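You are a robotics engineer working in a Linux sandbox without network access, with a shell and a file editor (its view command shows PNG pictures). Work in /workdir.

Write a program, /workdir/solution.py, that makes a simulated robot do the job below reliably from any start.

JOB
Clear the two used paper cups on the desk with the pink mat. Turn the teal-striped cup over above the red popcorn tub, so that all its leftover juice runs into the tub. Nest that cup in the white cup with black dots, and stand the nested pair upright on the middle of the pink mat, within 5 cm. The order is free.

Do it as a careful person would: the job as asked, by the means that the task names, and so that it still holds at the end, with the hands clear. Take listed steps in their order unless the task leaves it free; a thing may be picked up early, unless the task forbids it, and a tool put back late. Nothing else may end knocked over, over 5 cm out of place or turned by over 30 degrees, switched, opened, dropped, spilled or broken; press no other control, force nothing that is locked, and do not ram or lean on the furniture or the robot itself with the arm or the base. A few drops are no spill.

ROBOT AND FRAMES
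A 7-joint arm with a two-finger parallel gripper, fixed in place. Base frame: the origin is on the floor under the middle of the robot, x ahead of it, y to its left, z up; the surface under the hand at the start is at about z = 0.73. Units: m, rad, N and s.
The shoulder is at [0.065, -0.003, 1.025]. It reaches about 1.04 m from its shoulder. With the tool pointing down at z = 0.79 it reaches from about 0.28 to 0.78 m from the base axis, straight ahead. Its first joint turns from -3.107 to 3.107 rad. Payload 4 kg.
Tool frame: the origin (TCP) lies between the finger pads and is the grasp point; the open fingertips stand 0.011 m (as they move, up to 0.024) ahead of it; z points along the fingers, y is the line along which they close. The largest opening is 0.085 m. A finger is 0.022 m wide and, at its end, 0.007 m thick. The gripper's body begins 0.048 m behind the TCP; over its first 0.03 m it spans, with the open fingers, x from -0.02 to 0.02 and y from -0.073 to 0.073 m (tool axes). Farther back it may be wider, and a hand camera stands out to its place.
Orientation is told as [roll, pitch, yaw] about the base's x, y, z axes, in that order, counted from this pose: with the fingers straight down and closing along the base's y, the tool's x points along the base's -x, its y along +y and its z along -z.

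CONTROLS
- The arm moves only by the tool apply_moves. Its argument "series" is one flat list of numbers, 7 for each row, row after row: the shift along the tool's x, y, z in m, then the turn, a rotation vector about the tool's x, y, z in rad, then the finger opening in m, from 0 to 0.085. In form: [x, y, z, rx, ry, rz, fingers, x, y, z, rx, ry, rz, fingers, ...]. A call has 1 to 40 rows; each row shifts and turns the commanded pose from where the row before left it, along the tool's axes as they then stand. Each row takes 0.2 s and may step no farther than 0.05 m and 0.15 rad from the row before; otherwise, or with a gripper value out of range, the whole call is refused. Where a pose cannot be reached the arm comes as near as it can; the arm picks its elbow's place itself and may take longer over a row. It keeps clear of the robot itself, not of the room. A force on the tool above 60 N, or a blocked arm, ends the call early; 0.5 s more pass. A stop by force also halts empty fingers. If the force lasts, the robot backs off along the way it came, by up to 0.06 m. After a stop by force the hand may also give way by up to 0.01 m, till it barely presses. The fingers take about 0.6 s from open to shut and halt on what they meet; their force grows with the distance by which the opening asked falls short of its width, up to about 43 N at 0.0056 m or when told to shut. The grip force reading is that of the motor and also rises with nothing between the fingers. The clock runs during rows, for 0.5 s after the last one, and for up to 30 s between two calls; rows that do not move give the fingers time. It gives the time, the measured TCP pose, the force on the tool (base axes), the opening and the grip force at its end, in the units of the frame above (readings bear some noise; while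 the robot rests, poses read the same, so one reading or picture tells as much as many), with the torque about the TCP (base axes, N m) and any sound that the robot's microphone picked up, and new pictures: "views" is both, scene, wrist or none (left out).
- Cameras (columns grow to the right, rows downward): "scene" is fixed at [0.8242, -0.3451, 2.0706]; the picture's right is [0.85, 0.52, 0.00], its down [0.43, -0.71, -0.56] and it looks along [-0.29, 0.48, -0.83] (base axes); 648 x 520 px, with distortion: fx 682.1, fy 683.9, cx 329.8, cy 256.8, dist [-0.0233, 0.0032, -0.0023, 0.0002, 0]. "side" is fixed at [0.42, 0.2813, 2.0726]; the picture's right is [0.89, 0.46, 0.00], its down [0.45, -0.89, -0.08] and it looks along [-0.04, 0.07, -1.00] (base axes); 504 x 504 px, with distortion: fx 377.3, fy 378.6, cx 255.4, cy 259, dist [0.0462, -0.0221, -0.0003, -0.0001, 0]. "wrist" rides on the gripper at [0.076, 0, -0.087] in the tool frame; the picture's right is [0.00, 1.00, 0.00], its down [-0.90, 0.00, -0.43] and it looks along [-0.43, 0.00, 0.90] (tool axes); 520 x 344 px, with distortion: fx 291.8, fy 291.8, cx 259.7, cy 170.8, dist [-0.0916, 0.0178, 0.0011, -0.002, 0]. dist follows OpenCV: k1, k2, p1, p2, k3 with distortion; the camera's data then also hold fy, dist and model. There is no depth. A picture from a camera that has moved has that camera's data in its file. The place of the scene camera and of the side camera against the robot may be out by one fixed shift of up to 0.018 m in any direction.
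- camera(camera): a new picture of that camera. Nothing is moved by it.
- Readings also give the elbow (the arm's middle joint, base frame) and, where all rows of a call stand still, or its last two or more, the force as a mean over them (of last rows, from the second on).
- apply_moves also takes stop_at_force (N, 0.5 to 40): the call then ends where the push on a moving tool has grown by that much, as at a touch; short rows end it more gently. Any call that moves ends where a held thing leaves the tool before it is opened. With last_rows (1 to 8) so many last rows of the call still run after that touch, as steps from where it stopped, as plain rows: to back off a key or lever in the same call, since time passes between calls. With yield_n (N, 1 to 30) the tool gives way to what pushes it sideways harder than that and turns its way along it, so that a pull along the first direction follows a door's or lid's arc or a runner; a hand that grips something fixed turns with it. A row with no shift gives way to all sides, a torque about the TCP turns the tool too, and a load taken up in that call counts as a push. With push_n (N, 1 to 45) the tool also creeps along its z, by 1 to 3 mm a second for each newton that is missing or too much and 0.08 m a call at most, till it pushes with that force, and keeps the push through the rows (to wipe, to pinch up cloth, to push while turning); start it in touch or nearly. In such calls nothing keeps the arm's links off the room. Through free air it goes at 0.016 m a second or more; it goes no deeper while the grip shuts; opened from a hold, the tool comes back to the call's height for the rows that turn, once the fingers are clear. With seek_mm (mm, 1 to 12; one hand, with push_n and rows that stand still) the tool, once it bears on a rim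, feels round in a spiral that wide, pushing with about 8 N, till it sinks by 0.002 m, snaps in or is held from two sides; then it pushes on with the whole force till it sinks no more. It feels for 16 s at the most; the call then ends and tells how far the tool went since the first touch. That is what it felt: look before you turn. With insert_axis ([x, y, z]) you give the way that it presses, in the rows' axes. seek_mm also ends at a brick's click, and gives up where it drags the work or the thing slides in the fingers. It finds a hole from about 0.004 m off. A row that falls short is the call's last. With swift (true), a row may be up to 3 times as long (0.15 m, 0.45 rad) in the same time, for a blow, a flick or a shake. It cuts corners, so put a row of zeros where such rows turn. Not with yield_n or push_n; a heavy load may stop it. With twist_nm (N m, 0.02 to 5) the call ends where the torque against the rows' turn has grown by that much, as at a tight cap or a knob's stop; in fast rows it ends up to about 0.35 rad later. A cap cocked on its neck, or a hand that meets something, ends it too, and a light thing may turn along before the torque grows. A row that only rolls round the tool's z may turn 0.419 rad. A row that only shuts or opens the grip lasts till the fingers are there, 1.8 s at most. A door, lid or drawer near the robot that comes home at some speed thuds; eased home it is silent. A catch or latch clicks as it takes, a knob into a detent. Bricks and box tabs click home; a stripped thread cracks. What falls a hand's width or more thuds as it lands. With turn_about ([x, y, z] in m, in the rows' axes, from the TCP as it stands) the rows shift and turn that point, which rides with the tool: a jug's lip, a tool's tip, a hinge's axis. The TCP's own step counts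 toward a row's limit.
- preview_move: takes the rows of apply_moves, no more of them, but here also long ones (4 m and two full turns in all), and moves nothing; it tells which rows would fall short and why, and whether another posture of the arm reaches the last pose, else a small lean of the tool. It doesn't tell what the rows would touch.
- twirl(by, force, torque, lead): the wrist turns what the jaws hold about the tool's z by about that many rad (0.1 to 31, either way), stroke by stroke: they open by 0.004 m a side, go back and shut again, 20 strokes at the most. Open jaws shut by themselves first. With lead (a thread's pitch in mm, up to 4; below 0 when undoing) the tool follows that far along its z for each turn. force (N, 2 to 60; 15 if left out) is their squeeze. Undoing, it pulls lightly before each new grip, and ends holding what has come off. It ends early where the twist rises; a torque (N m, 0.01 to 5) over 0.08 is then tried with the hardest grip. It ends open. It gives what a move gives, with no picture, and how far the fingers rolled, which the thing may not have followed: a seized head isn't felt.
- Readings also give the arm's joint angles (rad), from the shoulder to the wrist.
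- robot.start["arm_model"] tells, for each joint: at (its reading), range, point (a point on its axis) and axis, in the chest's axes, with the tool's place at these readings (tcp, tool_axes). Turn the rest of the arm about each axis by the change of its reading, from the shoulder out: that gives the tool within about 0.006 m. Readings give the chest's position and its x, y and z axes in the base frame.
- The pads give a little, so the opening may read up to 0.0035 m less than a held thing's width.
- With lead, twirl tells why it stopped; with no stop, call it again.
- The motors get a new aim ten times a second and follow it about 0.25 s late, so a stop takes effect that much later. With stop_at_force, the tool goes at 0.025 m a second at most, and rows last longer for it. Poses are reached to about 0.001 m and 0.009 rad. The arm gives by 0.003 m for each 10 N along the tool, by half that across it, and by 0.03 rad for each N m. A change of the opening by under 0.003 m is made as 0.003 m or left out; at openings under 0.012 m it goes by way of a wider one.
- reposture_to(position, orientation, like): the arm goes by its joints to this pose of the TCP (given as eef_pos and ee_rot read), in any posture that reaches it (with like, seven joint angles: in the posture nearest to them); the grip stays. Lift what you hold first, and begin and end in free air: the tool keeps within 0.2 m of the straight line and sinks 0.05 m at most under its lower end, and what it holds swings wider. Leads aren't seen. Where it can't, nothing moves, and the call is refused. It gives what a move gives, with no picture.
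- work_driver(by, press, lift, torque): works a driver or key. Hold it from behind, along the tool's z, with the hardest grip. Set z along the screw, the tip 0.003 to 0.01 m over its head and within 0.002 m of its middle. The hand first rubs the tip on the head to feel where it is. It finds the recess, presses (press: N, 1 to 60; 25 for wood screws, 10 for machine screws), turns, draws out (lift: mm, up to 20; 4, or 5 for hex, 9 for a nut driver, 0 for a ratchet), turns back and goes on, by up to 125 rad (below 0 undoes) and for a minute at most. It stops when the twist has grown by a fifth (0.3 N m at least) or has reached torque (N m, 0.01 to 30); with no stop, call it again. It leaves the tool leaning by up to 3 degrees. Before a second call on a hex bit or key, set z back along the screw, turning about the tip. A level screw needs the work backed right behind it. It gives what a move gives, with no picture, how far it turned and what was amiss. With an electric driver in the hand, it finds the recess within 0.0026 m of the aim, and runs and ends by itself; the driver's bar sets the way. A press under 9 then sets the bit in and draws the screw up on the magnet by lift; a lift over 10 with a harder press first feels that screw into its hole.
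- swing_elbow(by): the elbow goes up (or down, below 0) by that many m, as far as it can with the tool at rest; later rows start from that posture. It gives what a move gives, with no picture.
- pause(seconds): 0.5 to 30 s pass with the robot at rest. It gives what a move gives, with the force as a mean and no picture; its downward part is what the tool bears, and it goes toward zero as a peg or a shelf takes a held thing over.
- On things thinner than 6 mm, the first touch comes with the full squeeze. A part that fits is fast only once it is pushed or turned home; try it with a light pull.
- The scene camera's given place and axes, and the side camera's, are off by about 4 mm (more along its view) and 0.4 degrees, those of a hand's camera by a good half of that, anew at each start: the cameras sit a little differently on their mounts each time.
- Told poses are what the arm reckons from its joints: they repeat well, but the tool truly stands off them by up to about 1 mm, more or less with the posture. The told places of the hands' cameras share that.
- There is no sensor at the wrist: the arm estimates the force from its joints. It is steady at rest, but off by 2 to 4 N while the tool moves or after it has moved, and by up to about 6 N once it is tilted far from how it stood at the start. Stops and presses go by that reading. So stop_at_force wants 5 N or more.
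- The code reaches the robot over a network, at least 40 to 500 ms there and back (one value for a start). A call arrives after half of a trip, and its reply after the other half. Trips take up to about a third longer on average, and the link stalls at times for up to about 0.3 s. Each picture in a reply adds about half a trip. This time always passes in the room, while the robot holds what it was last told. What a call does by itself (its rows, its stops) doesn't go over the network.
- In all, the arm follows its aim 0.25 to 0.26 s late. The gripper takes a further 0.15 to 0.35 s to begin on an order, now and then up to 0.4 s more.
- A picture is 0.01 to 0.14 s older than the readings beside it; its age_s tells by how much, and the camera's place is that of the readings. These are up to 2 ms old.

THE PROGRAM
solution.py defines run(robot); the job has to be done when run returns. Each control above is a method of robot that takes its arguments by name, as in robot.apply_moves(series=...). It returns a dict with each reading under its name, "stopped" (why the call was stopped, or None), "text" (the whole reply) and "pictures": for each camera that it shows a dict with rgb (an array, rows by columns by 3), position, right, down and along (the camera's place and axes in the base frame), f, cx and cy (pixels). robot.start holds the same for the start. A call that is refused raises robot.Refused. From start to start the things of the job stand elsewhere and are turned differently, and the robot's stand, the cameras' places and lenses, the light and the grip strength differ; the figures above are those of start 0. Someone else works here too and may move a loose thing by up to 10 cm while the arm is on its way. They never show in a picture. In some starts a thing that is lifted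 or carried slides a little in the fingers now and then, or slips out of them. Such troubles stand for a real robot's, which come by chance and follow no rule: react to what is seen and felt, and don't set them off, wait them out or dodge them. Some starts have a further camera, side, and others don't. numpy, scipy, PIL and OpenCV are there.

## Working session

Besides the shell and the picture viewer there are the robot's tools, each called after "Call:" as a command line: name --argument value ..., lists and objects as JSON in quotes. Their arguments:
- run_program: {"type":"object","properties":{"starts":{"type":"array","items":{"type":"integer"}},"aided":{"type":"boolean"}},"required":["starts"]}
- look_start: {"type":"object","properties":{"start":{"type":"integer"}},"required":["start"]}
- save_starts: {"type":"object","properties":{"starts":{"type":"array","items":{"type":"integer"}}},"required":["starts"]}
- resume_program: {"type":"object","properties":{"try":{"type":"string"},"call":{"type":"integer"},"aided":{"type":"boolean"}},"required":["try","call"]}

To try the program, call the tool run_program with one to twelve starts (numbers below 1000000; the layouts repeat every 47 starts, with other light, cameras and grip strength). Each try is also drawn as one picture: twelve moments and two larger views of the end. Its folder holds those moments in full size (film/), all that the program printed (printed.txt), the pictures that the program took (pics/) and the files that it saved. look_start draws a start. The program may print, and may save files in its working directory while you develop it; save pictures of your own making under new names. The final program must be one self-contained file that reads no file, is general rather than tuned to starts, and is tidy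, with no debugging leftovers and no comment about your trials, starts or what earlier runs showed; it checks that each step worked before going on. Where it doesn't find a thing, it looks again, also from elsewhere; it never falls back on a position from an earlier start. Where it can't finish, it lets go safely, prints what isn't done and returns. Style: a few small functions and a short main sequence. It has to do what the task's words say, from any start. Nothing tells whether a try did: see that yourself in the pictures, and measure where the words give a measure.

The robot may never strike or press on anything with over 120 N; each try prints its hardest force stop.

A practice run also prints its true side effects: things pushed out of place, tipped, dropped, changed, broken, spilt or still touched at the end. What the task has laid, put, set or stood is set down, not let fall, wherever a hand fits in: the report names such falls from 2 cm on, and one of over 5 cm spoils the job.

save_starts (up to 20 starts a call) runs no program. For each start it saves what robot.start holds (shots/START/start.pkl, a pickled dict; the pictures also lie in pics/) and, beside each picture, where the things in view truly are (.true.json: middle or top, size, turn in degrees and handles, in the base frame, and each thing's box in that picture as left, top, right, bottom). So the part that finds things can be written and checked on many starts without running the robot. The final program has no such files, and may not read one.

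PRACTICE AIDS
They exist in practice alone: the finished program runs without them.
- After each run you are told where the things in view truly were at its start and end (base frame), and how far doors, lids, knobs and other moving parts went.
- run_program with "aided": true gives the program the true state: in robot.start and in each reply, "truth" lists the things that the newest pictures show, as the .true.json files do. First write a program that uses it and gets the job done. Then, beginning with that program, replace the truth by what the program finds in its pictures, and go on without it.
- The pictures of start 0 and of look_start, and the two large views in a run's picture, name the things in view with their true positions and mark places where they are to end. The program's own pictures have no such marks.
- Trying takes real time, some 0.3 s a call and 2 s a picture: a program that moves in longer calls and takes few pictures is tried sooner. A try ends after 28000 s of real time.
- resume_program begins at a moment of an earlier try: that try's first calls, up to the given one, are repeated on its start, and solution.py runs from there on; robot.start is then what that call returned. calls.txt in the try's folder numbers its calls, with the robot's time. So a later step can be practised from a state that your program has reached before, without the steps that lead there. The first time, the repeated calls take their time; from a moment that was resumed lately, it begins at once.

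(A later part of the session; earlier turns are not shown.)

View /workdir/dev/m.png

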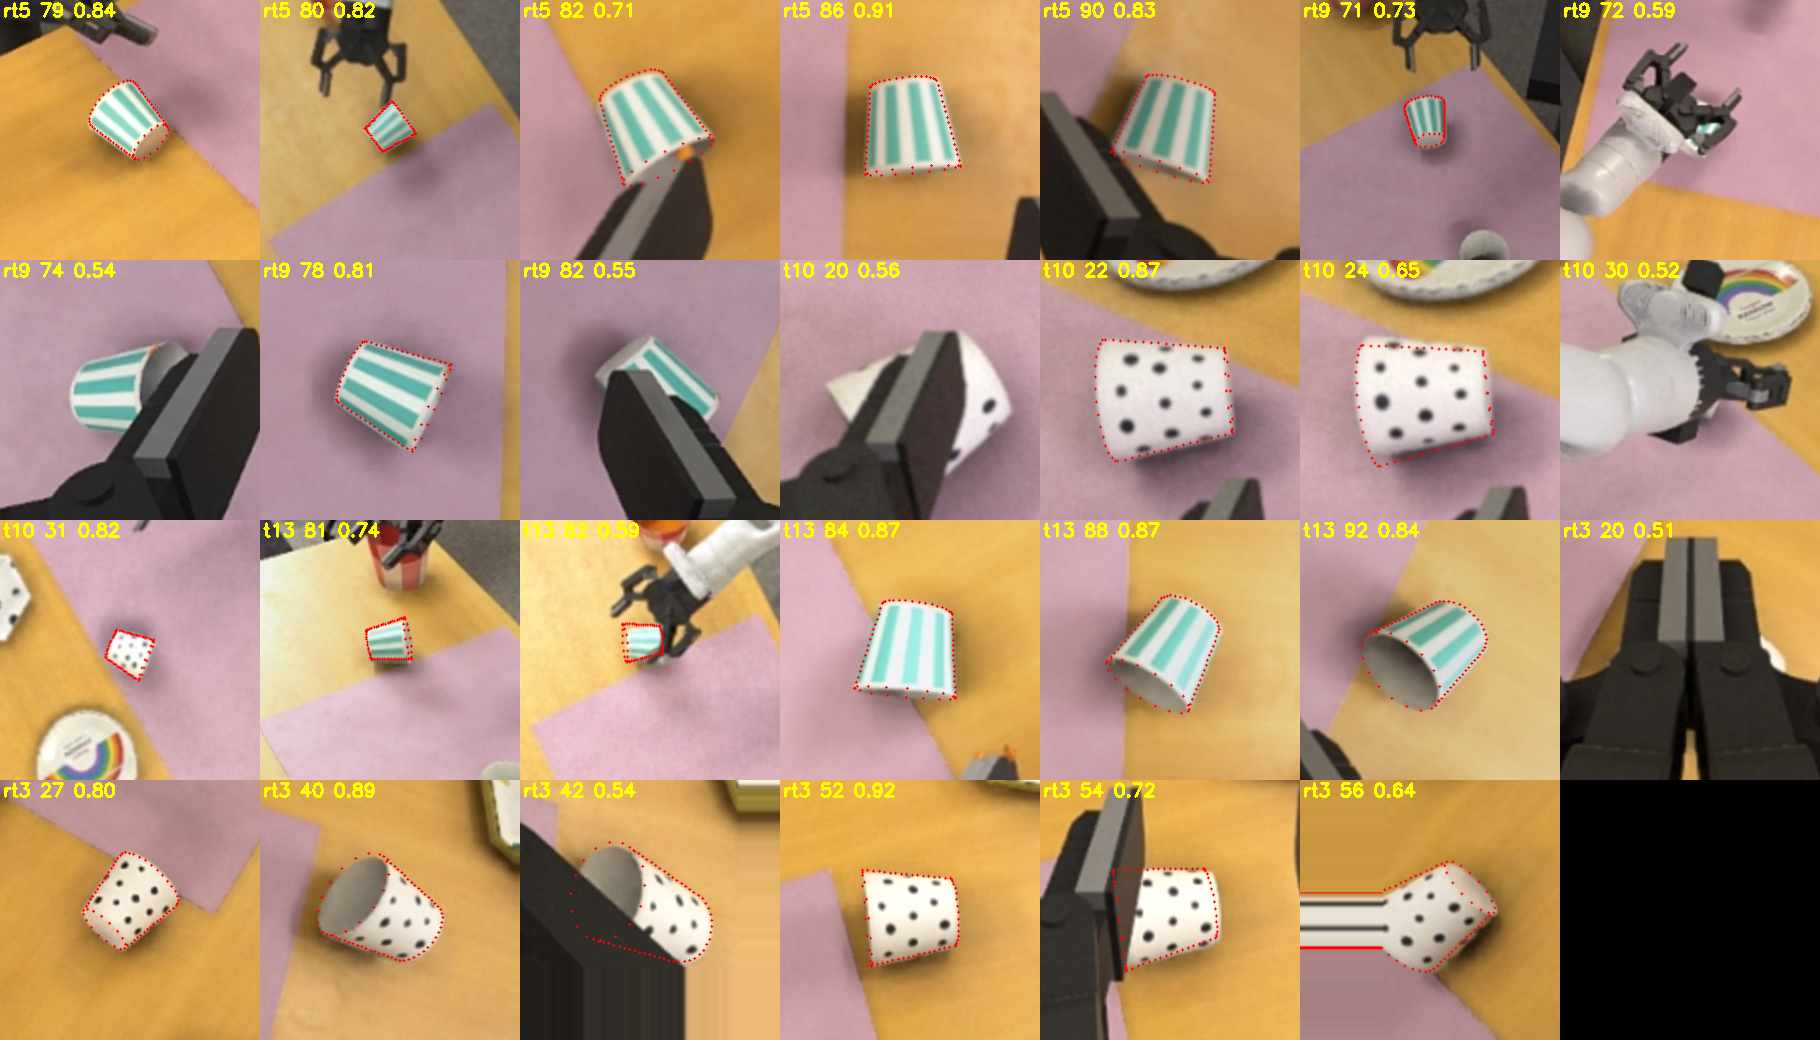

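```bash
cd /workdir; ls; ls dev; wc -l dev/main.py; cat dev/main.py
```

```text
dev
pics
runs
shots
solution.py
start0
chair.py
ed.py
ev.py
exp_drain.py
exp_grip.py
lib0.py
m.png
m1.png
m2.png
m3.png
m4.png
m5.png
main.py
main_v1.py
main_v2.py
main_v3.py
main_v4.py
mont.py
motion.py
pm.py
pp.py
rec.py
rows.pkl
t1.py
t10.py
t11.py
t12.py
t13.py
t14.py
t15.pkl
t15.py
t15b.py
t16.py
t2.py
t3.py
t4.py
t5.py
t6.py
t7.py
t8.py
t9.py
vision.py
wrap.py
805 dev/main.py
"""Empty the teal-striped cup into the popcorn tub and nest it in the dotted cup on the middle of the pink mat."""
from functools import partial

import cv2
import numpy as np
from scipy.ndimage import maximum_filter1d
from scipy.spatial.transform import Rotation

UP = np.array([0.0, 0.0, 1.0])
FLAT = np.array([1.0, 1.0, 0.0])

# The things (m), each known by the centre of its top rim. In the pair, a band of the teal cup stands out.
DESK_Z, MAT_Z, MAT_SIZE = 0.73, 0.733, (0.50, 0.72)
CUP_R, CUP_FOOT_R, CUP_H, BAND, TAPER = 0.0375, 0.027, 0.07, 0.025, 0.15
RADIUS = {"teal": CUP_R, "dotted": CUP_R, "pair": CUP_R, "tub": 0.0645}
HEIGHT = {"teal": CUP_H, "dotted": CUP_H, "pair": CUP_H + BAND, "tub": 0.11}
NAME = {"teal": "the teal cup", "dotted": "the dotted cup", "pair": "the nested pair", "tub": "the tub"}
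WORKSPACE, WORKSPACE_R = np.array([0.4, 0.1, 0.0]), 0.85

# The arm: link lengths, the joint ranges that plans keep to, and the hand as balls (x, y, z, radius; tool frame).
SHOULDER, UPPER_ARM, FOREARM, HAND = np.array([0.06, 0.0, 1.025]), 0.421, 0.314, 0.309
JOINT_LOW = np.array([-2.9, -2.0, -1.0, 0.55, -2.6, -1.85, -2.8])
JOINT_HIGH = np.array([2.9, 2.0, 1.0, 2.38, 2.6, 1.85, 2.8])
BALLS = np.array([(x, side * y, z, r) for side in (-1, 1) for x, y, z, r in [
    (0, .046, .003, .012), (0, .05, -.022, .015), (0, .055, -.06, .021), (0, .035, -.09, .025),
    (.076, .005, -.1, .025), (.06, .025, -.16, .025), (0, 0, -.1, .04), (0, 0, -.14, .046),
    (0, 0, -.19, .048), (0, 0, -.25, .05), (0, 0, -.31, .055)]])
TOOL_DOWN = np.diag([-1.0, 1.0, -1.0])
HEADINGS = np.radians(np.arange(-180, 180, 6))
TRAVEL_Z, CARRY_Z, OPEN, AJAR = 0.96, 0.85, 0.085, 0.036

# A cup is pinched by its wall, with the lower corners of the pads: the fingers' pitch and sideways lean, and the
# corners' place in the tool frame and depth under the rim.
PITCH, LEAN, CORNER, BITE = np.radians(40), 0.09, np.array([-0.011, 0.0, 0.024]), 0.018
SIDES = (-1, 1)


class Trouble(Exception):
    """A step did not work out."""


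# ---------------------------------------------------------------- geometry and planning

def turn(vector):
    return Rotation.from_rotvec(vector).as_matrix()


def ahead(heading):
    return np.array([np.cos(heading), np.sin(heading), 0.0])


def bearing(vector):
    return np.arctan2(vector[1], vector[0])


def wrapped(angle):
    return (angle + np.pi) % (2 * np.pi) - np.pi


def apart(a, b):
    return np.linalg.norm((a - b)[:2])


def at_height(point, z):
    return np.array([point[0], point[1], z])


def facing(heading, pitch, roll=0.0):
    """Tool axes with the fingers towards heading, pitched down, and the hand camera on top."""
    return Rotation.from_euler("ZYZ", [heading, np.pi / 2 + pitch, roll + np.pi]).as_matrix()


def joints(p, R):
    """Joint angles of the elbow-up posture for a tool pose, the wrist bent backwards where its roll allows."""
    d = p - HAND * R[:, 2] - SHOULDER
    bend = np.arccos(np.clip((d @ d - UPPER_ARM ** 2 - FOREARM ** 2) / (2 * UPPER_ARM * FOREARM), -1, 1))
    lean = np.arctan2(np.hypot(*d[:2]), d[2]) - np.arctan2(FOREARM * np.sin(bend), UPPER_ARM + FOREARM * np.cos(bend))
    wrist = Rotation.from_euler("ZY", [bearing(d), lean + bend]).as_matrix().T @ R
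    a, b, c = bearing(wrist[:, 2]), np.arccos(wrist[2, 2].clip(-1, 1)), np.arctan2(wrist[2, 1], -wrist[2, 0])
    if abs(a) > np.pi - JOINT_HIGH[4]:
        return np.array([bearing(d), lean, 0.0, bend, wrapped(np.pi - a), -b, -c])
    return np.array([bearing(d), lean, 0.0, bend, -a, b, wrapped(np.pi - c)])


def hop(q, goal):
    """The largest turn between two postures; a straight wrist may turn its two rolls against each other freely."""
    change = goal - q
    change[[4, 6]] = change[4] * min(abs(q[5]) + abs(goal[5]), 1), change[4] + change[6]
    return np.abs(change).max()


def gaps(way, obstacles, balls=BALLS):
    """For each pose of a way, the gap between the hand and upright things given as (rim, radius)."""
    centres = np.array([p + balls[:, :3] @ R.T for p, R in way])
    least = np.ones(len(way))
    for rim, radius in obstacles:
        beside, above = np.linalg.norm((centres - rim) * FLAT, axis=2) - radius, centres[..., 2] - rim[2]
        least = np.minimum(least, (np.hypot(beside.clip(0), above.clip(0)) - balls[:, 3]).min(1))
    return least


def strain(way):
    """The cost of taking the joints near to their limits or past them, and of turning the forearm."""
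    q = np.unwrap([joints(p, R) for p, R in way], axis=0)
    excess = np.maximum(JOINT_LOW - q, q - JOINT_HIGH).max()
    return 30 * max(excess, 0) + 2 * max(excess + 0.15, 0) + 0.25 * (abs(q[:, 4]).max() + 2 * np.ptp(q[:, 4]))


def best_way(ways, obstacles, open_side):
    """The key of the way that is in easy reach, clears the obstacles and keeps the wrist to the open side."""
    def cost(way):
        gap = gaps(way, obstacles).min()
        return strain(way) + 300 * max(0.012 - gap, 0) + 25 * max(0.05 - gap, 0) + 0.2 * way[0][1][:, 2] @ open_side
    return min(ways, key=lambda key: cost(ways[key]))


def in_steps(way, step, angle):
    """The poses after the first of a way, with as many put in between as keep each shift and turn that small."""
    steps = []
    for (p, R), (q, Q) in zip(way, way[1:]):
        spin = Rotation.from_matrix(R.T @ Q).as_rotvec()
        n = int(np.ceil(max(np.linalg.norm(q - p) / step, np.linalg.norm(spin) / angle, 1)))
        steps += [(p + (q - p) * i / n, R @ turn(spin * i / n)) for i in range(1, n + 1)]
    return steps


def arc(start, end, count, bulge=0.0):
    """Poses from start to end that take the wrist round the shoulder, on an arc that bulges out by so much."""
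    def polar(p, R):
        wrist = p - HAND * R[:, 2] - SHOULDER
        off = wrapped(bearing(R[:, 2]) - bearing(wrist))
        return [np.hypot(*wrist[:2]), bearing(wrist), off, np.arcsin(-R[2, 2]), np.arctan2(-R[2, 1], R[2, 0]), p[2], 0]
    way = []
    for reach, azimuth, off, pitch, roll, z, phase in np.linspace(polar(*start), polar(*end)[:-1] + [np.pi], count):
        R = facing(azimuth + off, pitch, roll)
        way.append((at_height(SHOULDER + (reach + bulge * np.sin(phase)) * ahead(azimuth) + HAND * R[:, 2], z), R))
    return way


def pinch(rim, heading, side):
    """The pose that holds an upright cup by its left (side 1) or right (side -1) wall."""
    lean = turn(-side * LEAN * ahead(heading))
    R = lean @ facing(heading, PITCH)
    wall_top = rim + side * (CUP_R - 0.002) * ahead(heading + np.pi / 2)
    return wall_top - BITE * lean[:, 2] + 0.0035 * ahead(heading) - R @ CORNER, R


def held_cup(R, side):
    """The offset of a pinched cup's rim from the TCP, and its axis, with the tool at axes R."""
    p, level = pinch(np.zeros(3), 0.0, side)
    return -R @ level.T @ p, R @ level.T @ UP


def carry_way(start, end, side, obstacles):
    """Poses that take a held cup from start to end a little above the desk: round the obstacles, else over them."""
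    rim, up = held_cup(np.eye(3), side)
    balls = np.vstack([BALLS, [*rim - 0.02 * up, 0.04], [*rim - 0.05 * up, 0.036]])
    ends = [(at_height(p, CARRY_Z), R) for p, R in (start, end)]
    count = 4 + int(apart(start[0], end[0]) / 0.04 + np.linalg.norm(start[1] - end[1]) / 0.3)
    ways = {bulge: arc(*ends, count, bulge) for bulge in np.linspace(-0.09, 0.12, 8)}
    way = ways[min(ways, key=lambda bulge: 3 * abs(bulge) + strain(ways[bulge])
                   + 10 * np.exp(-gaps(ways[bulge], obstacles, balls) / 0.04).mean())]
    heights = np.full(count, CARRY_Z)
    for _ in range(10):
        heights += 0.012 * (gaps([(at_height(p, z), R) for (p, R), z in zip(way, heights)], obstacles, balls) < 0.02)
    heights = maximum_filter1d(heights, 3)
    return [(at_height(p, z), R) for (p, R), z in zip(way, heights)] + [end]


def pick_way(rim, heading, side):
    """Poses to take a cup: look at it, close in, pinch it, lift it."""
    p, R = pinch(rim, heading, side)
    places = (at_height(p - 0.15 * ahead(heading), TRAVEL_Z), p - 0.06 * ahead(heading) + 0.04 * UP,
              p, at_height(p, TRAVEL_Z))
    return [(place, R) for place in places]


def set_down_way(rim, heading, side):
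    """Poses to stand the held cup down: hover, seat it, and lift the open hand."""
    p, R = pinch(rim + 0.001 * UP, heading, side)
    return [(at_height(p, CARRY_Z), R), (p, R), (at_height(p, TRAVEL_Z), R)]


def nest_way(rim, heading, side):
    """Poses to nest the held cup: see the other cup beyond it, rise, hover, seat it."""
    above, R = pinch(rim + (CUP_H + 0.018) * UP, heading, side)
    return [(at_height(above - 0.13 * ahead(heading), CARRY_Z), R), (above - 0.1 * ahead(heading), R), (above, R),
            pinch(rim + (BAND + 0.002) * UP, heading, side)]


def pour_way(tub, heading, side, step=5):
    """Poses to roll the held cup upside down, its lip over the tub's middle and just clear of the tub."""
    level, way = pinch(tub, heading, side)[1], []
    for roll in np.radians(range(0, 171, step)):
        raised = np.interp(roll, np.radians((15, 170)), (0, PITCH + np.radians(15)))
        R = turn(-raised * ahead(heading + np.pi / 2)) @ level @ turn(side * roll * UP)
        rim, up = held_cup(R, side)
        tipping = ahead(bearing(up) if roll else heading - side * np.pi / 2)
        slope = tipping * up[2] - UP * np.hypot(*up[:2])
        lip, foot = rim + CUP_R * slope, rim - CUP_H * up + CUP_FOOT_R * slope
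        lowest = min(lip[2], foot[2], (BALLS[:, :3] @ R[2] - BALLS[:, 3]).min())
        way.append((tub - 0.012 * tipping - lip * FLAT + (0.02 - lowest) * UP, R))
    return way


# ---------------------------------------------------------------- vision

def pixels(pic, points):
    """Column and row, as one complex number, at which a picture shows base-frame points."""
    x, y, z = np.moveaxis((points - pic["position"]) @ np.c_[pic["right"], pic["down"], pic["along"]], -1, 0)
    x, y = x / np.maximum(z, 1e-3), y / np.maximum(z, 1e-3)
    k1, k2, p1, p2, k3 = pic.get("dist", np.zeros(5))
    s = np.minimum(x * x + y * y, 2.0)
    k = 1 + s * (k1 + s * (k2 + s * k3))
    u = pic["cx"] + pic["f"] * (x * k + 2 * p1 * x * y + p2 * (s + 2 * x * x))
    v = pic["cy"] + pic.get("fy", pic["f"]) * (y * k + 2 * p2 * x * y + p1 * (s + 2 * y * y))
    return np.where(s < 2, u + 1j * v, np.nan)


def sample(image, places):
    """An image's values at a grid of pixel places; NaN outside of it."""
    places = np.nan_to_num(places, nan=-9)
    return cv2.remap(np.float32(image), np.float32(places.real), np.float32(places.imag), cv2.INTER_LINEAR,
                     borderValue=[np.nan] * 4)


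def colours(pic, points):
    return sample(pic["rgb"], pixels(pic, points)) + 1


def edges(rgb, blur):
    """Each pixel's edge as a complex number: up to 1 in size, and at twice the angle of the edge's normal."""
    shades = np.log(cv2.GaussianBlur(np.float32(rgb), (0, 0), blur) + 20)
    shades = shades @ np.float32([[1, 1.5, 1], [1, -1.5, 1], [1, 0, -2]]) / 2
    slope = np.nan_to_num(cv2.Sobel(shades, -1, 1, 0) + 1j * cv2.Sobel(shades, -1, 0, 1)) / 8
    return (slope ** 2).sum(2) / ((abs(slope) ** 2).sum(2) + (0.024 / blur) ** 2)


def grid(centre, half, cell):
    steps = cell * np.arange(-round(half / cell), round(half / cell) + 1)
    x, y = np.meshgrid(steps, steps)
    return centre + np.dstack([x, y, 0 * x])


def circles(pic, centre, reach, radius, cell):
    """Yields (place, score from 0 to 1) of level circles of a radius within reach of centre, the clearest first."""
    points = grid(centre, reach + radius + 5 * cell, cell)
    edge = edges(colours(pic, points), 0.8)
    x, y, _ = np.moveaxis(grid(np.zeros(3), radius + 4 * cell, cell), -1, 0)
    ring = np.exp(-((np.hypot(x, y) - radius) / max(cell, 0.0015)) ** 2)
    ring = ring / ring.sum() * np.exp(2j * np.arctan2(y, x))
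    score = cv2.filter2D(edge.real, -1, ring.real) + cv2.filter2D(edge.imag, -1, ring.imag)
    score[np.linalg.norm(points - centre, axis=2) > reach] = 0
    while score.max() > 0:
        peak = np.unravel_index(score.argmax(), score.shape)
        yield points[peak], score[peak]
        score[np.linalg.norm(points - points[peak], axis=2) < 1.4 * radius] = 0


def outlines(eye, rims, axes, height):
    """The lines that upright or lying cups show to an eye: the rim, the foot and the two flanks of each."""
    rims, axes, t = rims[:, None, None], axes[:, None, None], np.linspace(0, 1, 17)[:, None]
    above = np.sum((eye - rims) * axes, axis=3, keepdims=True)
    across = eye - rims - above * axes
    distance = np.linalg.norm(across, axis=3, keepdims=True)
    flank = np.arccos(np.clip((CUP_R + TAPER * above) / distance, -1, 0.9))
    angle = np.concatenate([np.where(above > 0, np.pi, flank) * (2 * t - 1),
                            np.where(above < -height, np.pi, flank) * (2 * t - 1), flank + 0 * t, -flank + 0 * t], axis=1)
    down = np.array([0 * t, 1 + 0 * t, t, t])
    depth = CUP_H * down + (height - CUP_H) * (down > 0)
    outwards = (np.cos(angle) * across + np.sin(angle) * np.cross(axes, across)) / distance
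    return rims - depth * axes + (CUP_R + (CUP_FOOT_R - CUP_R) * down) * outwards


def fit_cup(pic, rims, axes, height, tolerance):
    """Rim, axis and score (up to 1) of that one of the given cups whose outline lies best on the picture's edges."""
    edge = edges(pic["rgb"], max(tolerance * pic["f"] / np.linalg.norm(rims[0] - pic["position"]), 0.8))
    lines = pixels(pic, outlines(pic["position"], rims, axes, height))
    pieces, middles = (x.reshape(len(rims), -1) for x in (np.diff(lines), lines[..., 1:] - np.diff(lines) / 2))
    under = sample(edge.real, middles) + 1j * sample(edge.imag, middles)
    score = np.nansum(-(under * np.exp(-2j * np.angle(pieces))).real * abs(pieces), 1) / (np.nansum(abs(pieces), 1) + 1)
    return rims[score.argmax()], axes[score.argmax()], score.max()


def wall(pic, rim, radius, angles, depths):
    """Red, green and blue samples of a tapered wall; angle 0 is the side towards the camera."""
    angle, depth = np.meshgrid(bearing(pic["position"] - rim) + np.linspace(*angles, 36), np.linspace(*depths, 12))
    r = radius - depth * TAPER
    rgb = colours(pic, rim + np.dstack([r * np.cos(angle), r * np.sin(angle), -depth])).reshape(-1, 3)
    return rgb[np.isfinite(rgb[:, 0])].T


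def is_red(r, g, b):
    return (r > 1.33 * np.maximum(g, b)) & (b > 0.8 * g)


def tub_in_place(pic, rim):
    """Whether the red that shows past the held cup reaches out to the tub's rim and no farther."""
    points = grid(rim, 0.16, 0.004)
    red = is_red(*np.moveaxis(cv2.GaussianBlur(colours(pic, points), (0, 0), 1) + 8, -1, 0))
< truncated lines 352-501 >
... stop = self.reading["stopped"]
        self.check_grip()
        return stop

    def follow(self, way, step=0.045, angle=0.13):
        """Goes through the poses in straight steps; raises Trouble if stopped, or if a held cup is lost."""
        steps = in_steps([self.pose()] + way, step, angle)
        for _ in range(8):
            stop, (p, R) = self.send(steps[:40]), self.pose()
            misses = [np.linalg.norm(q - p) + 0.1 * np.linalg.norm(Q - R) for q, Q in steps[:40]]
            if stop and "left the tool" in stop:
                steps = in_steps([(p, R)] + steps[int(np.argmin(misses)):], step, angle)
            elif stop or misses[-1] > 0.015:
                raise Trouble(f"the arm did not get there ({stop})")
            else:
                steps = steps[40:]
            if not steps:
                return
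        raise Trouble("the move was stopped again and again")

    def lower(self, p, R):
        """Lowers the held cup to a pose, or until it touches down shortly before."""
        for _ in range(3):
            stop = self.send(in_steps([self.pose(), (p, R)], 0.004, 0.05)[:40], stop_at_force=7)
            if not stop or "left the tool" not in stop:
                break
        if self.pose()[0][2] > p[2] + 0.016:
            raise Trouble("the cup met something on its way down")

    def rise(self):
        """Goes straight up to travel height."""
        p, R = self.pose()
        if p[2] < TRAVEL_Z - 0.005:
            self.follow([(at_height(p, TRAVEL_Z), R)])

    def swing(self, p, R):
        """Goes by the joints to a pose in the elbow-up posture. Returns whether the arm found a way."""
        try:
            self.reading = self.robot.reposture_to(
                position=p.tolist(), like=joints(p, R).tolist(),
                orientation=Rotation.from_matrix(R @ TOOL_DOWN).as_euler("xyz").tolist())
        except self.robot.Refused:
            return False
        return not self.reading["stopped"]

    def travel(self, p, R):
        """Takes the empty hand over everything to a pose, in hops that are short enough to keep its height."""
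        self.rise()
        way = arc(self.pose(), (at_height(p, max(p[2], TRAVEL_Z)), R), 40)
        for pose, following in zip(way, way[1:] + [None]):
            if following is None or hop(self.reading["joint angles"], joints(*following)) > 1.4:
                if not self.swing(*pose):
                    self.follow([pose], step=0.025)
        self.follow([(p, R)], step=0.025)

    def take_posture(self, azimuth):
        """Brings the arm from any posture to the elbow-up one, high over the desk."""
        for offset, z in ((0, 1.1), (0, 1.2), (0.4, 1.15), (-0.4, 1.15)):
            if self.swing(at_height(0.7 * ahead(azimuth + offset), z), facing(azimuth + offset, 0.5)):
                return
        raise Trouble("the arm finds no way to its working posture")


class Desk:
    """Where the things are, as last seen; None for a thing that is in the hand or has to be searched for."""

    def __init__(self, arm):
        self.arm, self.at, self.corners = arm, dict.fromkeys(("teal", "dotted", "tub")), None
        self.bias, self.open_side, self.poured = np.zeros(3), np.zeros(3), False

    def views(self, fixed=True):
        """Yields pictures of the desk: from the fixed cameras, then from the hand, sweeping over it."""
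        for camera in ("scene", "side"):
            if fixed and camera in self.arm.robot.start["pictures"]:
                yield self.arm.picture(camera)
        for azimuth in (0.3, 0.85, 1.3, -0.25, -0.8):
            for reach, pitch in ((0.5, 1.1), (0.66, 0.7)):
                self.arm.rise()
                if self.arm.swing(at_height(reach * ahead(azimuth), 1.12), facing(azimuth, pitch)):
                    yield self.arm.picture()

    def search(self, kind, fixed=True):
        """Finds a thing anywhere on the desk; an emptied teal cup may also be in the dotted one."""
        self.at[kind] = None
        for pic in self.views(fixed):
            for sought in ("pair", kind) if kind == "teal" and self.poured else (kind,):
                centre = at_height(WORKSPACE, DESK_Z + HEIGHT[sought])
                rim = spot(pic, sought, centre, WORKSPACE_R, 0.5 if fixed else 0.7, self.on_desk)
                if rim is not None:
                    return self.note(sought, rim)
        raise Trouble(f"{NAME[kind]} is nowhere to be seen standing")

    def note(self, kind, place):
        """Notes that a thing stands at a place; the pair takes the place of its two cups."""
        if kind == "pair":
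            self.at = {"tub": self.at["tub"]}
        self.at[kind] = self.standing(kind, place)

    def survey(self):
        """Finds whatever is not known."""
        if self.corners is None:
            self.corners = mat_corners(self.views())
        if self.corners is None:
            raise Trouble("the pink mat is nowhere to be seen")
        for kind in ("tub", "pair", "teal", "dotted"):
            if kind in self.at and self.at[kind] is None:
                self.search(kind)
        self.open_side = ahead(bearing(self.at["tub"] - self.middle()))

    def middle(self):
        return at_height(self.corners.mean(0) + self.bias[:2], MAT_Z)

    def on_desk(self, place):
        """Whether a place lies behind the desk's front edge, along which the mat runs."""
        across = min(np.diff(self.corners[:3], axis=0), key=np.linalg.norm)
        across = ahead(bearing(across * np.sign(across @ self.middle()[:2])))
        return (place - self.middle()) @ across > -MAT_SIZE[0] / 2 - 0.07

    def standing(self, kind, place):
        """The rim of a thing that stands at a place, on the mat or on the bare desk."""
        on_mat = cv2.pointPolygonTest(self.corners, (place - self.bias)[:2].tolist(), False) > 0
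        return at_height(place, (MAT_Z if on_mat else DESK_Z) + HEIGHT[kind])

    def look(self):
        """Follows things that were moved and learns the scene camera's bias. Returns the kinds the hand camera saw."""
        wrist, scene = self.arm.picture(), self.arm.picture("scene")
        corners = mat_corners([scene])
        if corners is not None:
            self.corners = corners
        seen = set()
        for kind, rim in self.at.items():
            if rim is None:
                continue
            near, far = spot(wrist, kind, rim, 0.13, 0.55), spot(scene, kind, rim, 0.13, 0.58)
            if near is not None:
                seen.add(kind)
                self.at[kind] = self.standing(kind, near)
                if far is not None and apart(near, far) < 0.04:
                    self.bias = near - far
            elif far is not None and apart(far + self.bias, rim) > 0.025:
                self.at[kind] = self.standing(kind, far + self.bias)
        return seen

    def obstacles(self, but=None):
        return [(rim, RADIUS[kind]) for kind, rim in self.at.items() if kind != but and rim is not None]

    def plan(self, way_to, rim, sides, but=None):
        """The heading and side of the best way to a rim."""
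        ways = {(heading, side): way_to(rim, heading, side) for heading in HEADINGS for side in sides}
        return best_way(ways, self.obstacles(but), self.open_side)

    def free_place(self):
        """A place on the mat that is off its middle, in easy reach and away from the other things."""
        def worth(place):
            gaps = [apart(place, rim) - radius for rim, radius in self.obstacles()]
            return min([0.12] + gaps) - 0.3 * abs(np.hypot(*place[:2]) - 0.6) - 0.02 * bearing(place)
        return max((self.middle() + 0.19 * ahead(heading) for heading in HEADINGS), key=worth)


# ---------------------------------------------------------------- handling

def carry(arm, desk, pose):
    arm.follow(carry_way(arm.pose(), pose, arm.side, desk.obstacles()))


def approach(arm, desk, kind, way_to, sides):
    """Goes to the start of a way to a thing, until the thing is seen there and the way is clear.
    Returns the way's heading and side."""
    for misses in range(6):
        expected = desk.at[kind]
        choice = desk.plan(way_to, expected, sides, kind)
        way = way_to(expected, *choice)
        room = min(gaps(way, desk.obstacles(kind)).min() - 0.004, 0.03)
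        if arm.held:
            carry(arm, desk, way[0])
        else:
            arm.travel(*way[0])
        seen = kind in desk.look()
        way = way_to(desk.at[kind], *choice)
        if apart(desk.at[kind], expected) > 0.03 or gaps(way, desk.obstacles(kind)).min() < room:
            continue
        if seen:
            return choice
        if arm.held:
            break
        desk.search(kind, fixed=misses % 2 == 0)
    desk.at[kind] = None
    raise Trouble(f"{NAME[kind]} was not where it seemed to be")


def grasp(arm, desk, kind, heading, side):
    """Pinches the wall of an approached cup, once it is seen to stand still."""
    expected, arm.opening = desk.at[kind], AJAR
    arm.follow(pick_way(expected, heading, side)[1:2], step=0.03)
    pic = arm.picture()
    rim, score = close_circle(pic, expected, CUP_R, 0.003)
    print('near', np.round(1000*(rim-expected)[:2]), round(float(score),2))
    if score < 0.45 or apart(rim, expected) > 0.008:
        raise Trouble(f"{NAME[kind]} has moved")
    p, R = pinch(close_circle(pic, rim, CUP_R, 0.001)[0], heading, side)
    arm.follow([(p + 0.022 * UP - 0.01 * ahead(heading), R), (p, R)], step=0.02)
    arm.fingers(0.0)
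    if not arm.gripping():
        raise Trouble(f"the fingers did not take {NAME[kind]}")


def pick(arm, desk, kind, heading, side):
    grasp(arm, desk, kind, heading, side)
    arm.held, arm.side, desk.at[kind] = kind, side, None
    p, R = arm.pose()
    arm.follow([(p + 0.015 * UP, R)], step=0.008)


def let_go(arm):
    arm.held = None
    arm.fingers(AJAR)
    p, R = arm.pose()
    arm.follow([(p + 0.04 * UP, R)], step=0.02)


def set_down(arm, desk, place):
    """Stands the held cup at a place."""
    rim = desk.standing(arm.held, place)
    above, seat, _ = set_down_way(rim, *desk.plan(set_down_way, rim, [arm.side]))
    carry(arm, desk, above)
    arm.lower(*seat)
    desk.note(arm.held, place)
    let_go(arm)


def pour(arm, desk, heading):
    """Turns the held cup over above the tub, once the tub is seen under its lip, and upright again."""
    way = pour_way(desk.at["tub"], heading, arm.side)
    carry(arm, desk, way[0])
    arm.check_bite()
    print('posture', np.round(arm.reading["joint angles"] - joints(*way[0]), 1))
    if arm.side * (joints(*way[0])[6] - arm.reading["joint angles"][6]) > 1:
        raise Trouble("the wrist has no room left to turn the cup over")
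    arm.follow(way[:9], step=0.025, angle=0.1)
    if not tub_in_place(arm.picture(), desk.at["tub"]):
        arm.follow(way[7::-1], step=0.025, angle=0.1)
        raise Trouble("the tub has moved")
    arm.follow(way[9:24], step=0.02, angle=0.05)
    arm.follow(way[24:] + way[-1:] * 10, step=0.02, angle=0.1)
    arm.follow(way[:0:-3] + way[:1], angle=0.145)


def nest(arm, desk):
    """Lowers the held cup into the dotted one and lets go."""
    choice = approach(arm, desk, "dotted", nest_way, [arm.side])
    arm.check_bite()
    _, *way, seat = nest_way(desk.at["dotted"], *choice)
    arm.follow(way, step=0.035)
    arm.lower(*seat)
    desk.note("pair", desk.at["dotted"])
    let_go(arm)


def make_safe(arm, desk):
    """Stands down what is held and takes the open hand up out of the way."""
    if arm.held:
        p, R = arm.pose()
        if held_cup(R, arm.side)[1][2] < 0.99:
            high = at_height(p, max(p[2], TRAVEL_Z))
            arm.follow([(high, R), (high, pinch(p, bearing(R[:, 2]), arm.side)[1])], step=0.03)
        set_down(arm, desk, desk.free_place())
    elif arm.opening < AJAR:
        let_go(arm)
    arm.rise()


# ---------------------------------------------------------------- the job

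def get_ready(arm, desk):
    """find the things and take up a working posture"""
    desk.survey()
    arm.take_posture(bearing(desk.at["dotted"]))


def centre_dotted(arm, desk):
    """stand the dotted cup on the middle of the mat"""
    choice = approach(arm, desk, "dotted", pick_way, SIDES)
    if apart(desk.at["dotted"], desk.middle()) > 0.025:
        pick(arm, desk, "dotted", *choice)
        set_down(arm, desk, desk.middle())
        approach(arm, desk, "dotted", pick_way, SIDES)


def empty_teal(arm, desk):
    """pour the juice of the teal cup into the tub"""
    approach(arm, desk, "tub", pick_way, SIDES)
    side = 1 if bearing(desk.at["tub"]) > bearing(desk.middle()) else -1
    heading, _ = desk.plan(partial(pour_way, step=34), desk.at["tub"], [side], "tub")
    onward = pour_way(desk.at["tub"], heading, side)[:1]
    pick(arm, desk, "teal", *approach(arm, desk, "teal", lambda *grip: pick_way(*grip) + onward, [side]))
    pour(arm, desk, heading)
    if has_juice(arm.picture(), arm.held_rim()):
        raise Trouble("there is still juice in the teal cup")
    desk.poured = True


def nest_teal(arm, desk):
    """nest the teal cup in the dotted one"""
    if "pair" not in desk.at:
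        if not arm.held:
            approach(arm, desk, "dotted", pick_way, SIDES)
            pick(arm, desk, "teal", *approach(arm, desk, "teal", pick_way, SIDES))
        nest(arm, desk)
    try:
        approach(arm, desk, "pair", pick_way, SIDES)
    except Trouble:
        desk.at = {"tub": desk.at["tub"], "teal": None, "dotted": None}
        raise


def centre_pair(arm, desk):
    """leave the nested pair on the middle of the mat"""
    for _ in range(3):
        choice = approach(arm, desk, "pair", pick_way, SIDES)
        shift = (desk.middle() - desk.at["pair"]) * FLAT
        if np.linalg.norm(shift) < 0.03:
            return
        grasp(arm, desk, "pair", *choice)
        p, R = arm.pose()
        arm.follow([(p + shift, R)], step=0.008)
        desk.note("pair", desk.middle())
        let_go(arm)
    raise Trouble("the nested pair does not stay on the middle of the mat")


def attempt(step, arm, desk, tries=6):
    """Runs a step until it works, looking anew for lost things in between. Returns whether it worked."""
    for again in range(tries):
        try:
            if again:
                make_safe(arm, desk)
                desk.survey()
            step(arm, desk)
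            return True
        except (Trouble, arm.robot.Refused) as trouble:
            print(f"{step.__name__}: {trouble}")
    return False


def run(robot):
    arm = Arm(robot)
    desk = Desk(arm)
    steps = [get_ready, centre_dotted, empty_teal, nest_teal, centre_pair]
    while steps and attempt(steps[0], arm, desk):
        steps.pop(0)
    if steps:
        try:
            make_safe(arm, desk)
        except (Trouble, robot.Refused) as trouble:
            print(f"make_safe: {trouble}")
    print("Not done: " + "; ".join(step.__doc__ for step in steps) if steps else "Done.")
```

```bash
cd /workdir; sed -n 345,505p dev/main.py
```

```text
    """Rim, axis and score of the lying cup that best fits the picture, its middle near the given one."""
    heading = 0.0
    for reach, cell, turns in ((0.024, 0.004, np.linspace(-3, 3, 23)), (0.006, 0.001, np.linspace(-0.2, 0.2, 11))):
        middles = grid(middle, reach, cell).reshape(-1, 3)
        axes = np.repeat([lying_axis(heading + angle) for angle in turns], len(middles), axis=0)
        rim, axis, score = fit_cup(pic, np.tile(middles, (len(turns), 1)) + CUP_H / 2 * axes, axes, CUP_H, 0.0017)
        middle, heading = rim - CUP_H / 2 * axis, bearing(axis)
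    return rim, axis, score


def pink_area(pic, points):
    r, g, b = np.moveaxis(cv2.GaussianBlur(colours(pic, points), (0, 0), 1), -1, 0)
    pink = (r + b > 2.2 * g) & (r > 1.05 * g) & (b > 0.9 * g) & (g > 60) & (r < 1.7 * g)
    return cv2.morphologyEx(pink.astype(np.uint8), cv2.MORPH_OPEN, np.ones((7, 7)))


def mat_corners(pics):
    """The corners of the mat from as few of the pictures as show its whole extent, or None."""
    points, pink = grid(at_height(WORKSPACE, MAT_Z), 1.2, 0.004), 0
    for pic in pics:
        pink = pink | pink_area(pic, points)
        count, labels, stats, _ = cv2.connectedComponentsWithStats(pink)
        pieces = sorted(range(1, count), key=lambda i: -stats[i, cv2.CC_STAT_AREA])
        for n in range(1, min(len(pieces), 3) + 1):
            box = cv2.minAreaRect(np.float32(points[np.isin(labels, pieces[:n])][:, :2]))
            if np.allclose(sorted(box[1]), MAT_SIZE, atol=0.035):
                return cv2.boxPoints(box)


def finger_offset(pic, p, R):
    """How far to the side the hand camera shows the fingers' plane of symmetry."""
    y, z = np.meshgrid(np.linspace(-0.07, 0.07, 281), np.linspace(-0.025, 0.01, 36))
    shade = np.log(colours(pic, p + np.dstack([0 * y, y, z]) @ R.T).sum(2))
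    mirrored = -sum(np.convolve(row, row) for row in np.nan_to_num(np.gradient(shade, axis=1)))
    return 0.00025 * (mirrored[280 - 32:280 + 33].argmax() - 32)


def has_juice(pic, rim):
    r, g, b = np.moveaxis(colours(pic, grid(rim - 0.06 * UP, 0.016, 0.002)), -1, 0)
    return np.mean((b < 0.45 * r) & (r > g)) > 0.2


def close_circle(pic, centre, radius, cell):
    """Place and score of a circle so close to the camera that its apparent size is uncertain."""
    found = [next(circles(pic, centre, 0.025, radius * scale, cell), (centre, 0)) for scale in (0.93, 0.965, 1)]
    return max(found, key=lambda circle: circle[1])


# ---------------------------------------------------------------- the robot

class Arm:
    """Moves the tool through base-frame poses (position, axes)."""

    def __init__(self, robot):
        self.robot, self.reading, self.opening = robot, robot.start, OPEN
        self.held, self.side, self.offsets = None, 1, []

    def pose(self):
        turned = Rotation.from_euler("xyz", self.reading["ee_rot"]).as_matrix()
        return np.array(self.reading["eef_pos"]), turned @ TOOL_DOWN

    def held_rim(self):
        p, R = self.pose()
        return p + held_cup(R, self.side)[0]

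    def picture(self, camera="wrist"):
        pic = self.robot.camera(camera=camera)["pictures"][camera]
        if camera != "wrist":
            return pic
        if not self.held:
            self.offsets.append(finger_offset(pic, *self.pose()))
        return {**pic, "position": pic["position"] - np.median(self.offsets) * np.asarray(pic["right"])}

    def fingers(self, opening):
        """Sets the opening and gives the fingers time until their readings are steady."""
        self.opening = opening
        for rows in (4, 1, 2, 2, 2):
            before = self.reading["width"]
            self.reading = self.robot.apply_moves(series=[0, 0, 0, 0, 0, 0, opening] * rows)
            if rows < 4 and abs(self.reading["width"] - before) < 0.0007 and not self.reading["stopped"]:
                return

    def gripping(self):
        return self.reading["width"] > 0.002 and self.reading["finger_force"] > 1

    def check_bite(self):
        """The deeper the flat pads reach into the round cup, the wider they stand."""
        print('bite', round(1000 * self.reading["width"], 1))
        if self.reading["width"] < 0.004:
            raise Trouble("the cup has slid too far down in the fingers")

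    def check_grip(self):
        if self.held and (self.reading["stopped"] or not self.gripping()):
            self.fingers(self.opening)
            if not self.gripping():
                self.held = None
                raise Trouble("the cup slipped out of the fingers")

    def send(self, steps, **options):
        """Goes through poses that lie a row apart, in one call."""
        (p, R), rows = self.pose(), []
        for q, Q in steps:
            rows += [*R.T @ (q - p), *Rotation.from_matrix(R.T @ Q).as_rotvec(), self.opening]
            p, R = q, Q
        self.reading = self.robot.apply_moves(series=[float(x) for x in rows], **options)
        stop = self.reading["stopped"]
        self.check_grip()
        return stop

    def follow(self, way, step=0.045, angle=0.13):
        """Goes through the poses in straight steps; raises Trouble if stopped, or if a held cup is lost."""
        steps = in_steps([self.pose()] + way, step, angle)
        for _ in range(8):
            stop, (p, R) = self.send(steps[:40]), self.pose()
            misses = [np.linalg.norm(q - p) + 0.1 * np.linalg.norm(Q - R) for q, Q in steps[:40]]
            if stop and "left the tool" in stop:
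                steps = in_steps([(p, R)] + steps[int(np.argmin(misses)):], step, angle)
            elif stop or misses[-1] > 0.015:
                raise Trouble(f"the arm did not get there ({stop})")
            else:
                steps = steps[40:]
            if not steps:
                return
        raise Trouble("the move was stopped again and again")

    def lower(self, p, R):
        """Lowers the held cup to a pose, or until it touches down shortly before."""
        for _ in range(3):
            stop = self.send(in_steps([self.pose(), (p, R)], 0.004, 0.05)[:40], stop_at_force=7)
            if not stop or "left the tool" not in stop:
                break
        if self.pose()[0][2] > p[2] + 0.016:
            raise Trouble("the cup met something on its way down")

    def rise(self):
        """Goes straight up to travel height."""
        p, R = self.pose()
        if p[2] < TRAVEL_Z - 0.005:
            self.follow([(at_height(p, TRAVEL_Z), R)])

    def swing(self, p, R):
        """Goes by the joints to a pose in the elbow-up posture. Returns whether the arm found a way."""
        try:
            self.reading = self.robot.reposture_to(
                position=p.tolist(), like=joints(p, R).tolist(),
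                orientation=Rotation.from_matrix(R @ TOOL_DOWN).as_euler("xyz").tolist())
        except self.robot.Refused:
            return False
        return not self.reading["stopped"]

    def travel(self, p, R):
        """Takes the empty hand over everything to a pose, in hops that are short enough to keep its height."""
        self.rise()
        way = arc(self.pose(), (at_height(p, max(p[2], TRAVEL_Z)), R), 40)
        for pose, following in zip(way, way[1:] + [None]):
            if following is None or hop(self.reading["joint angles"], joints(*following)) > 1.4:
                if not self.swing(*pose):
                    self.follow([pose], step=0.025)
        self.follow([(p, R)], step=0.025)

    def take_posture(self, azimuth):
```

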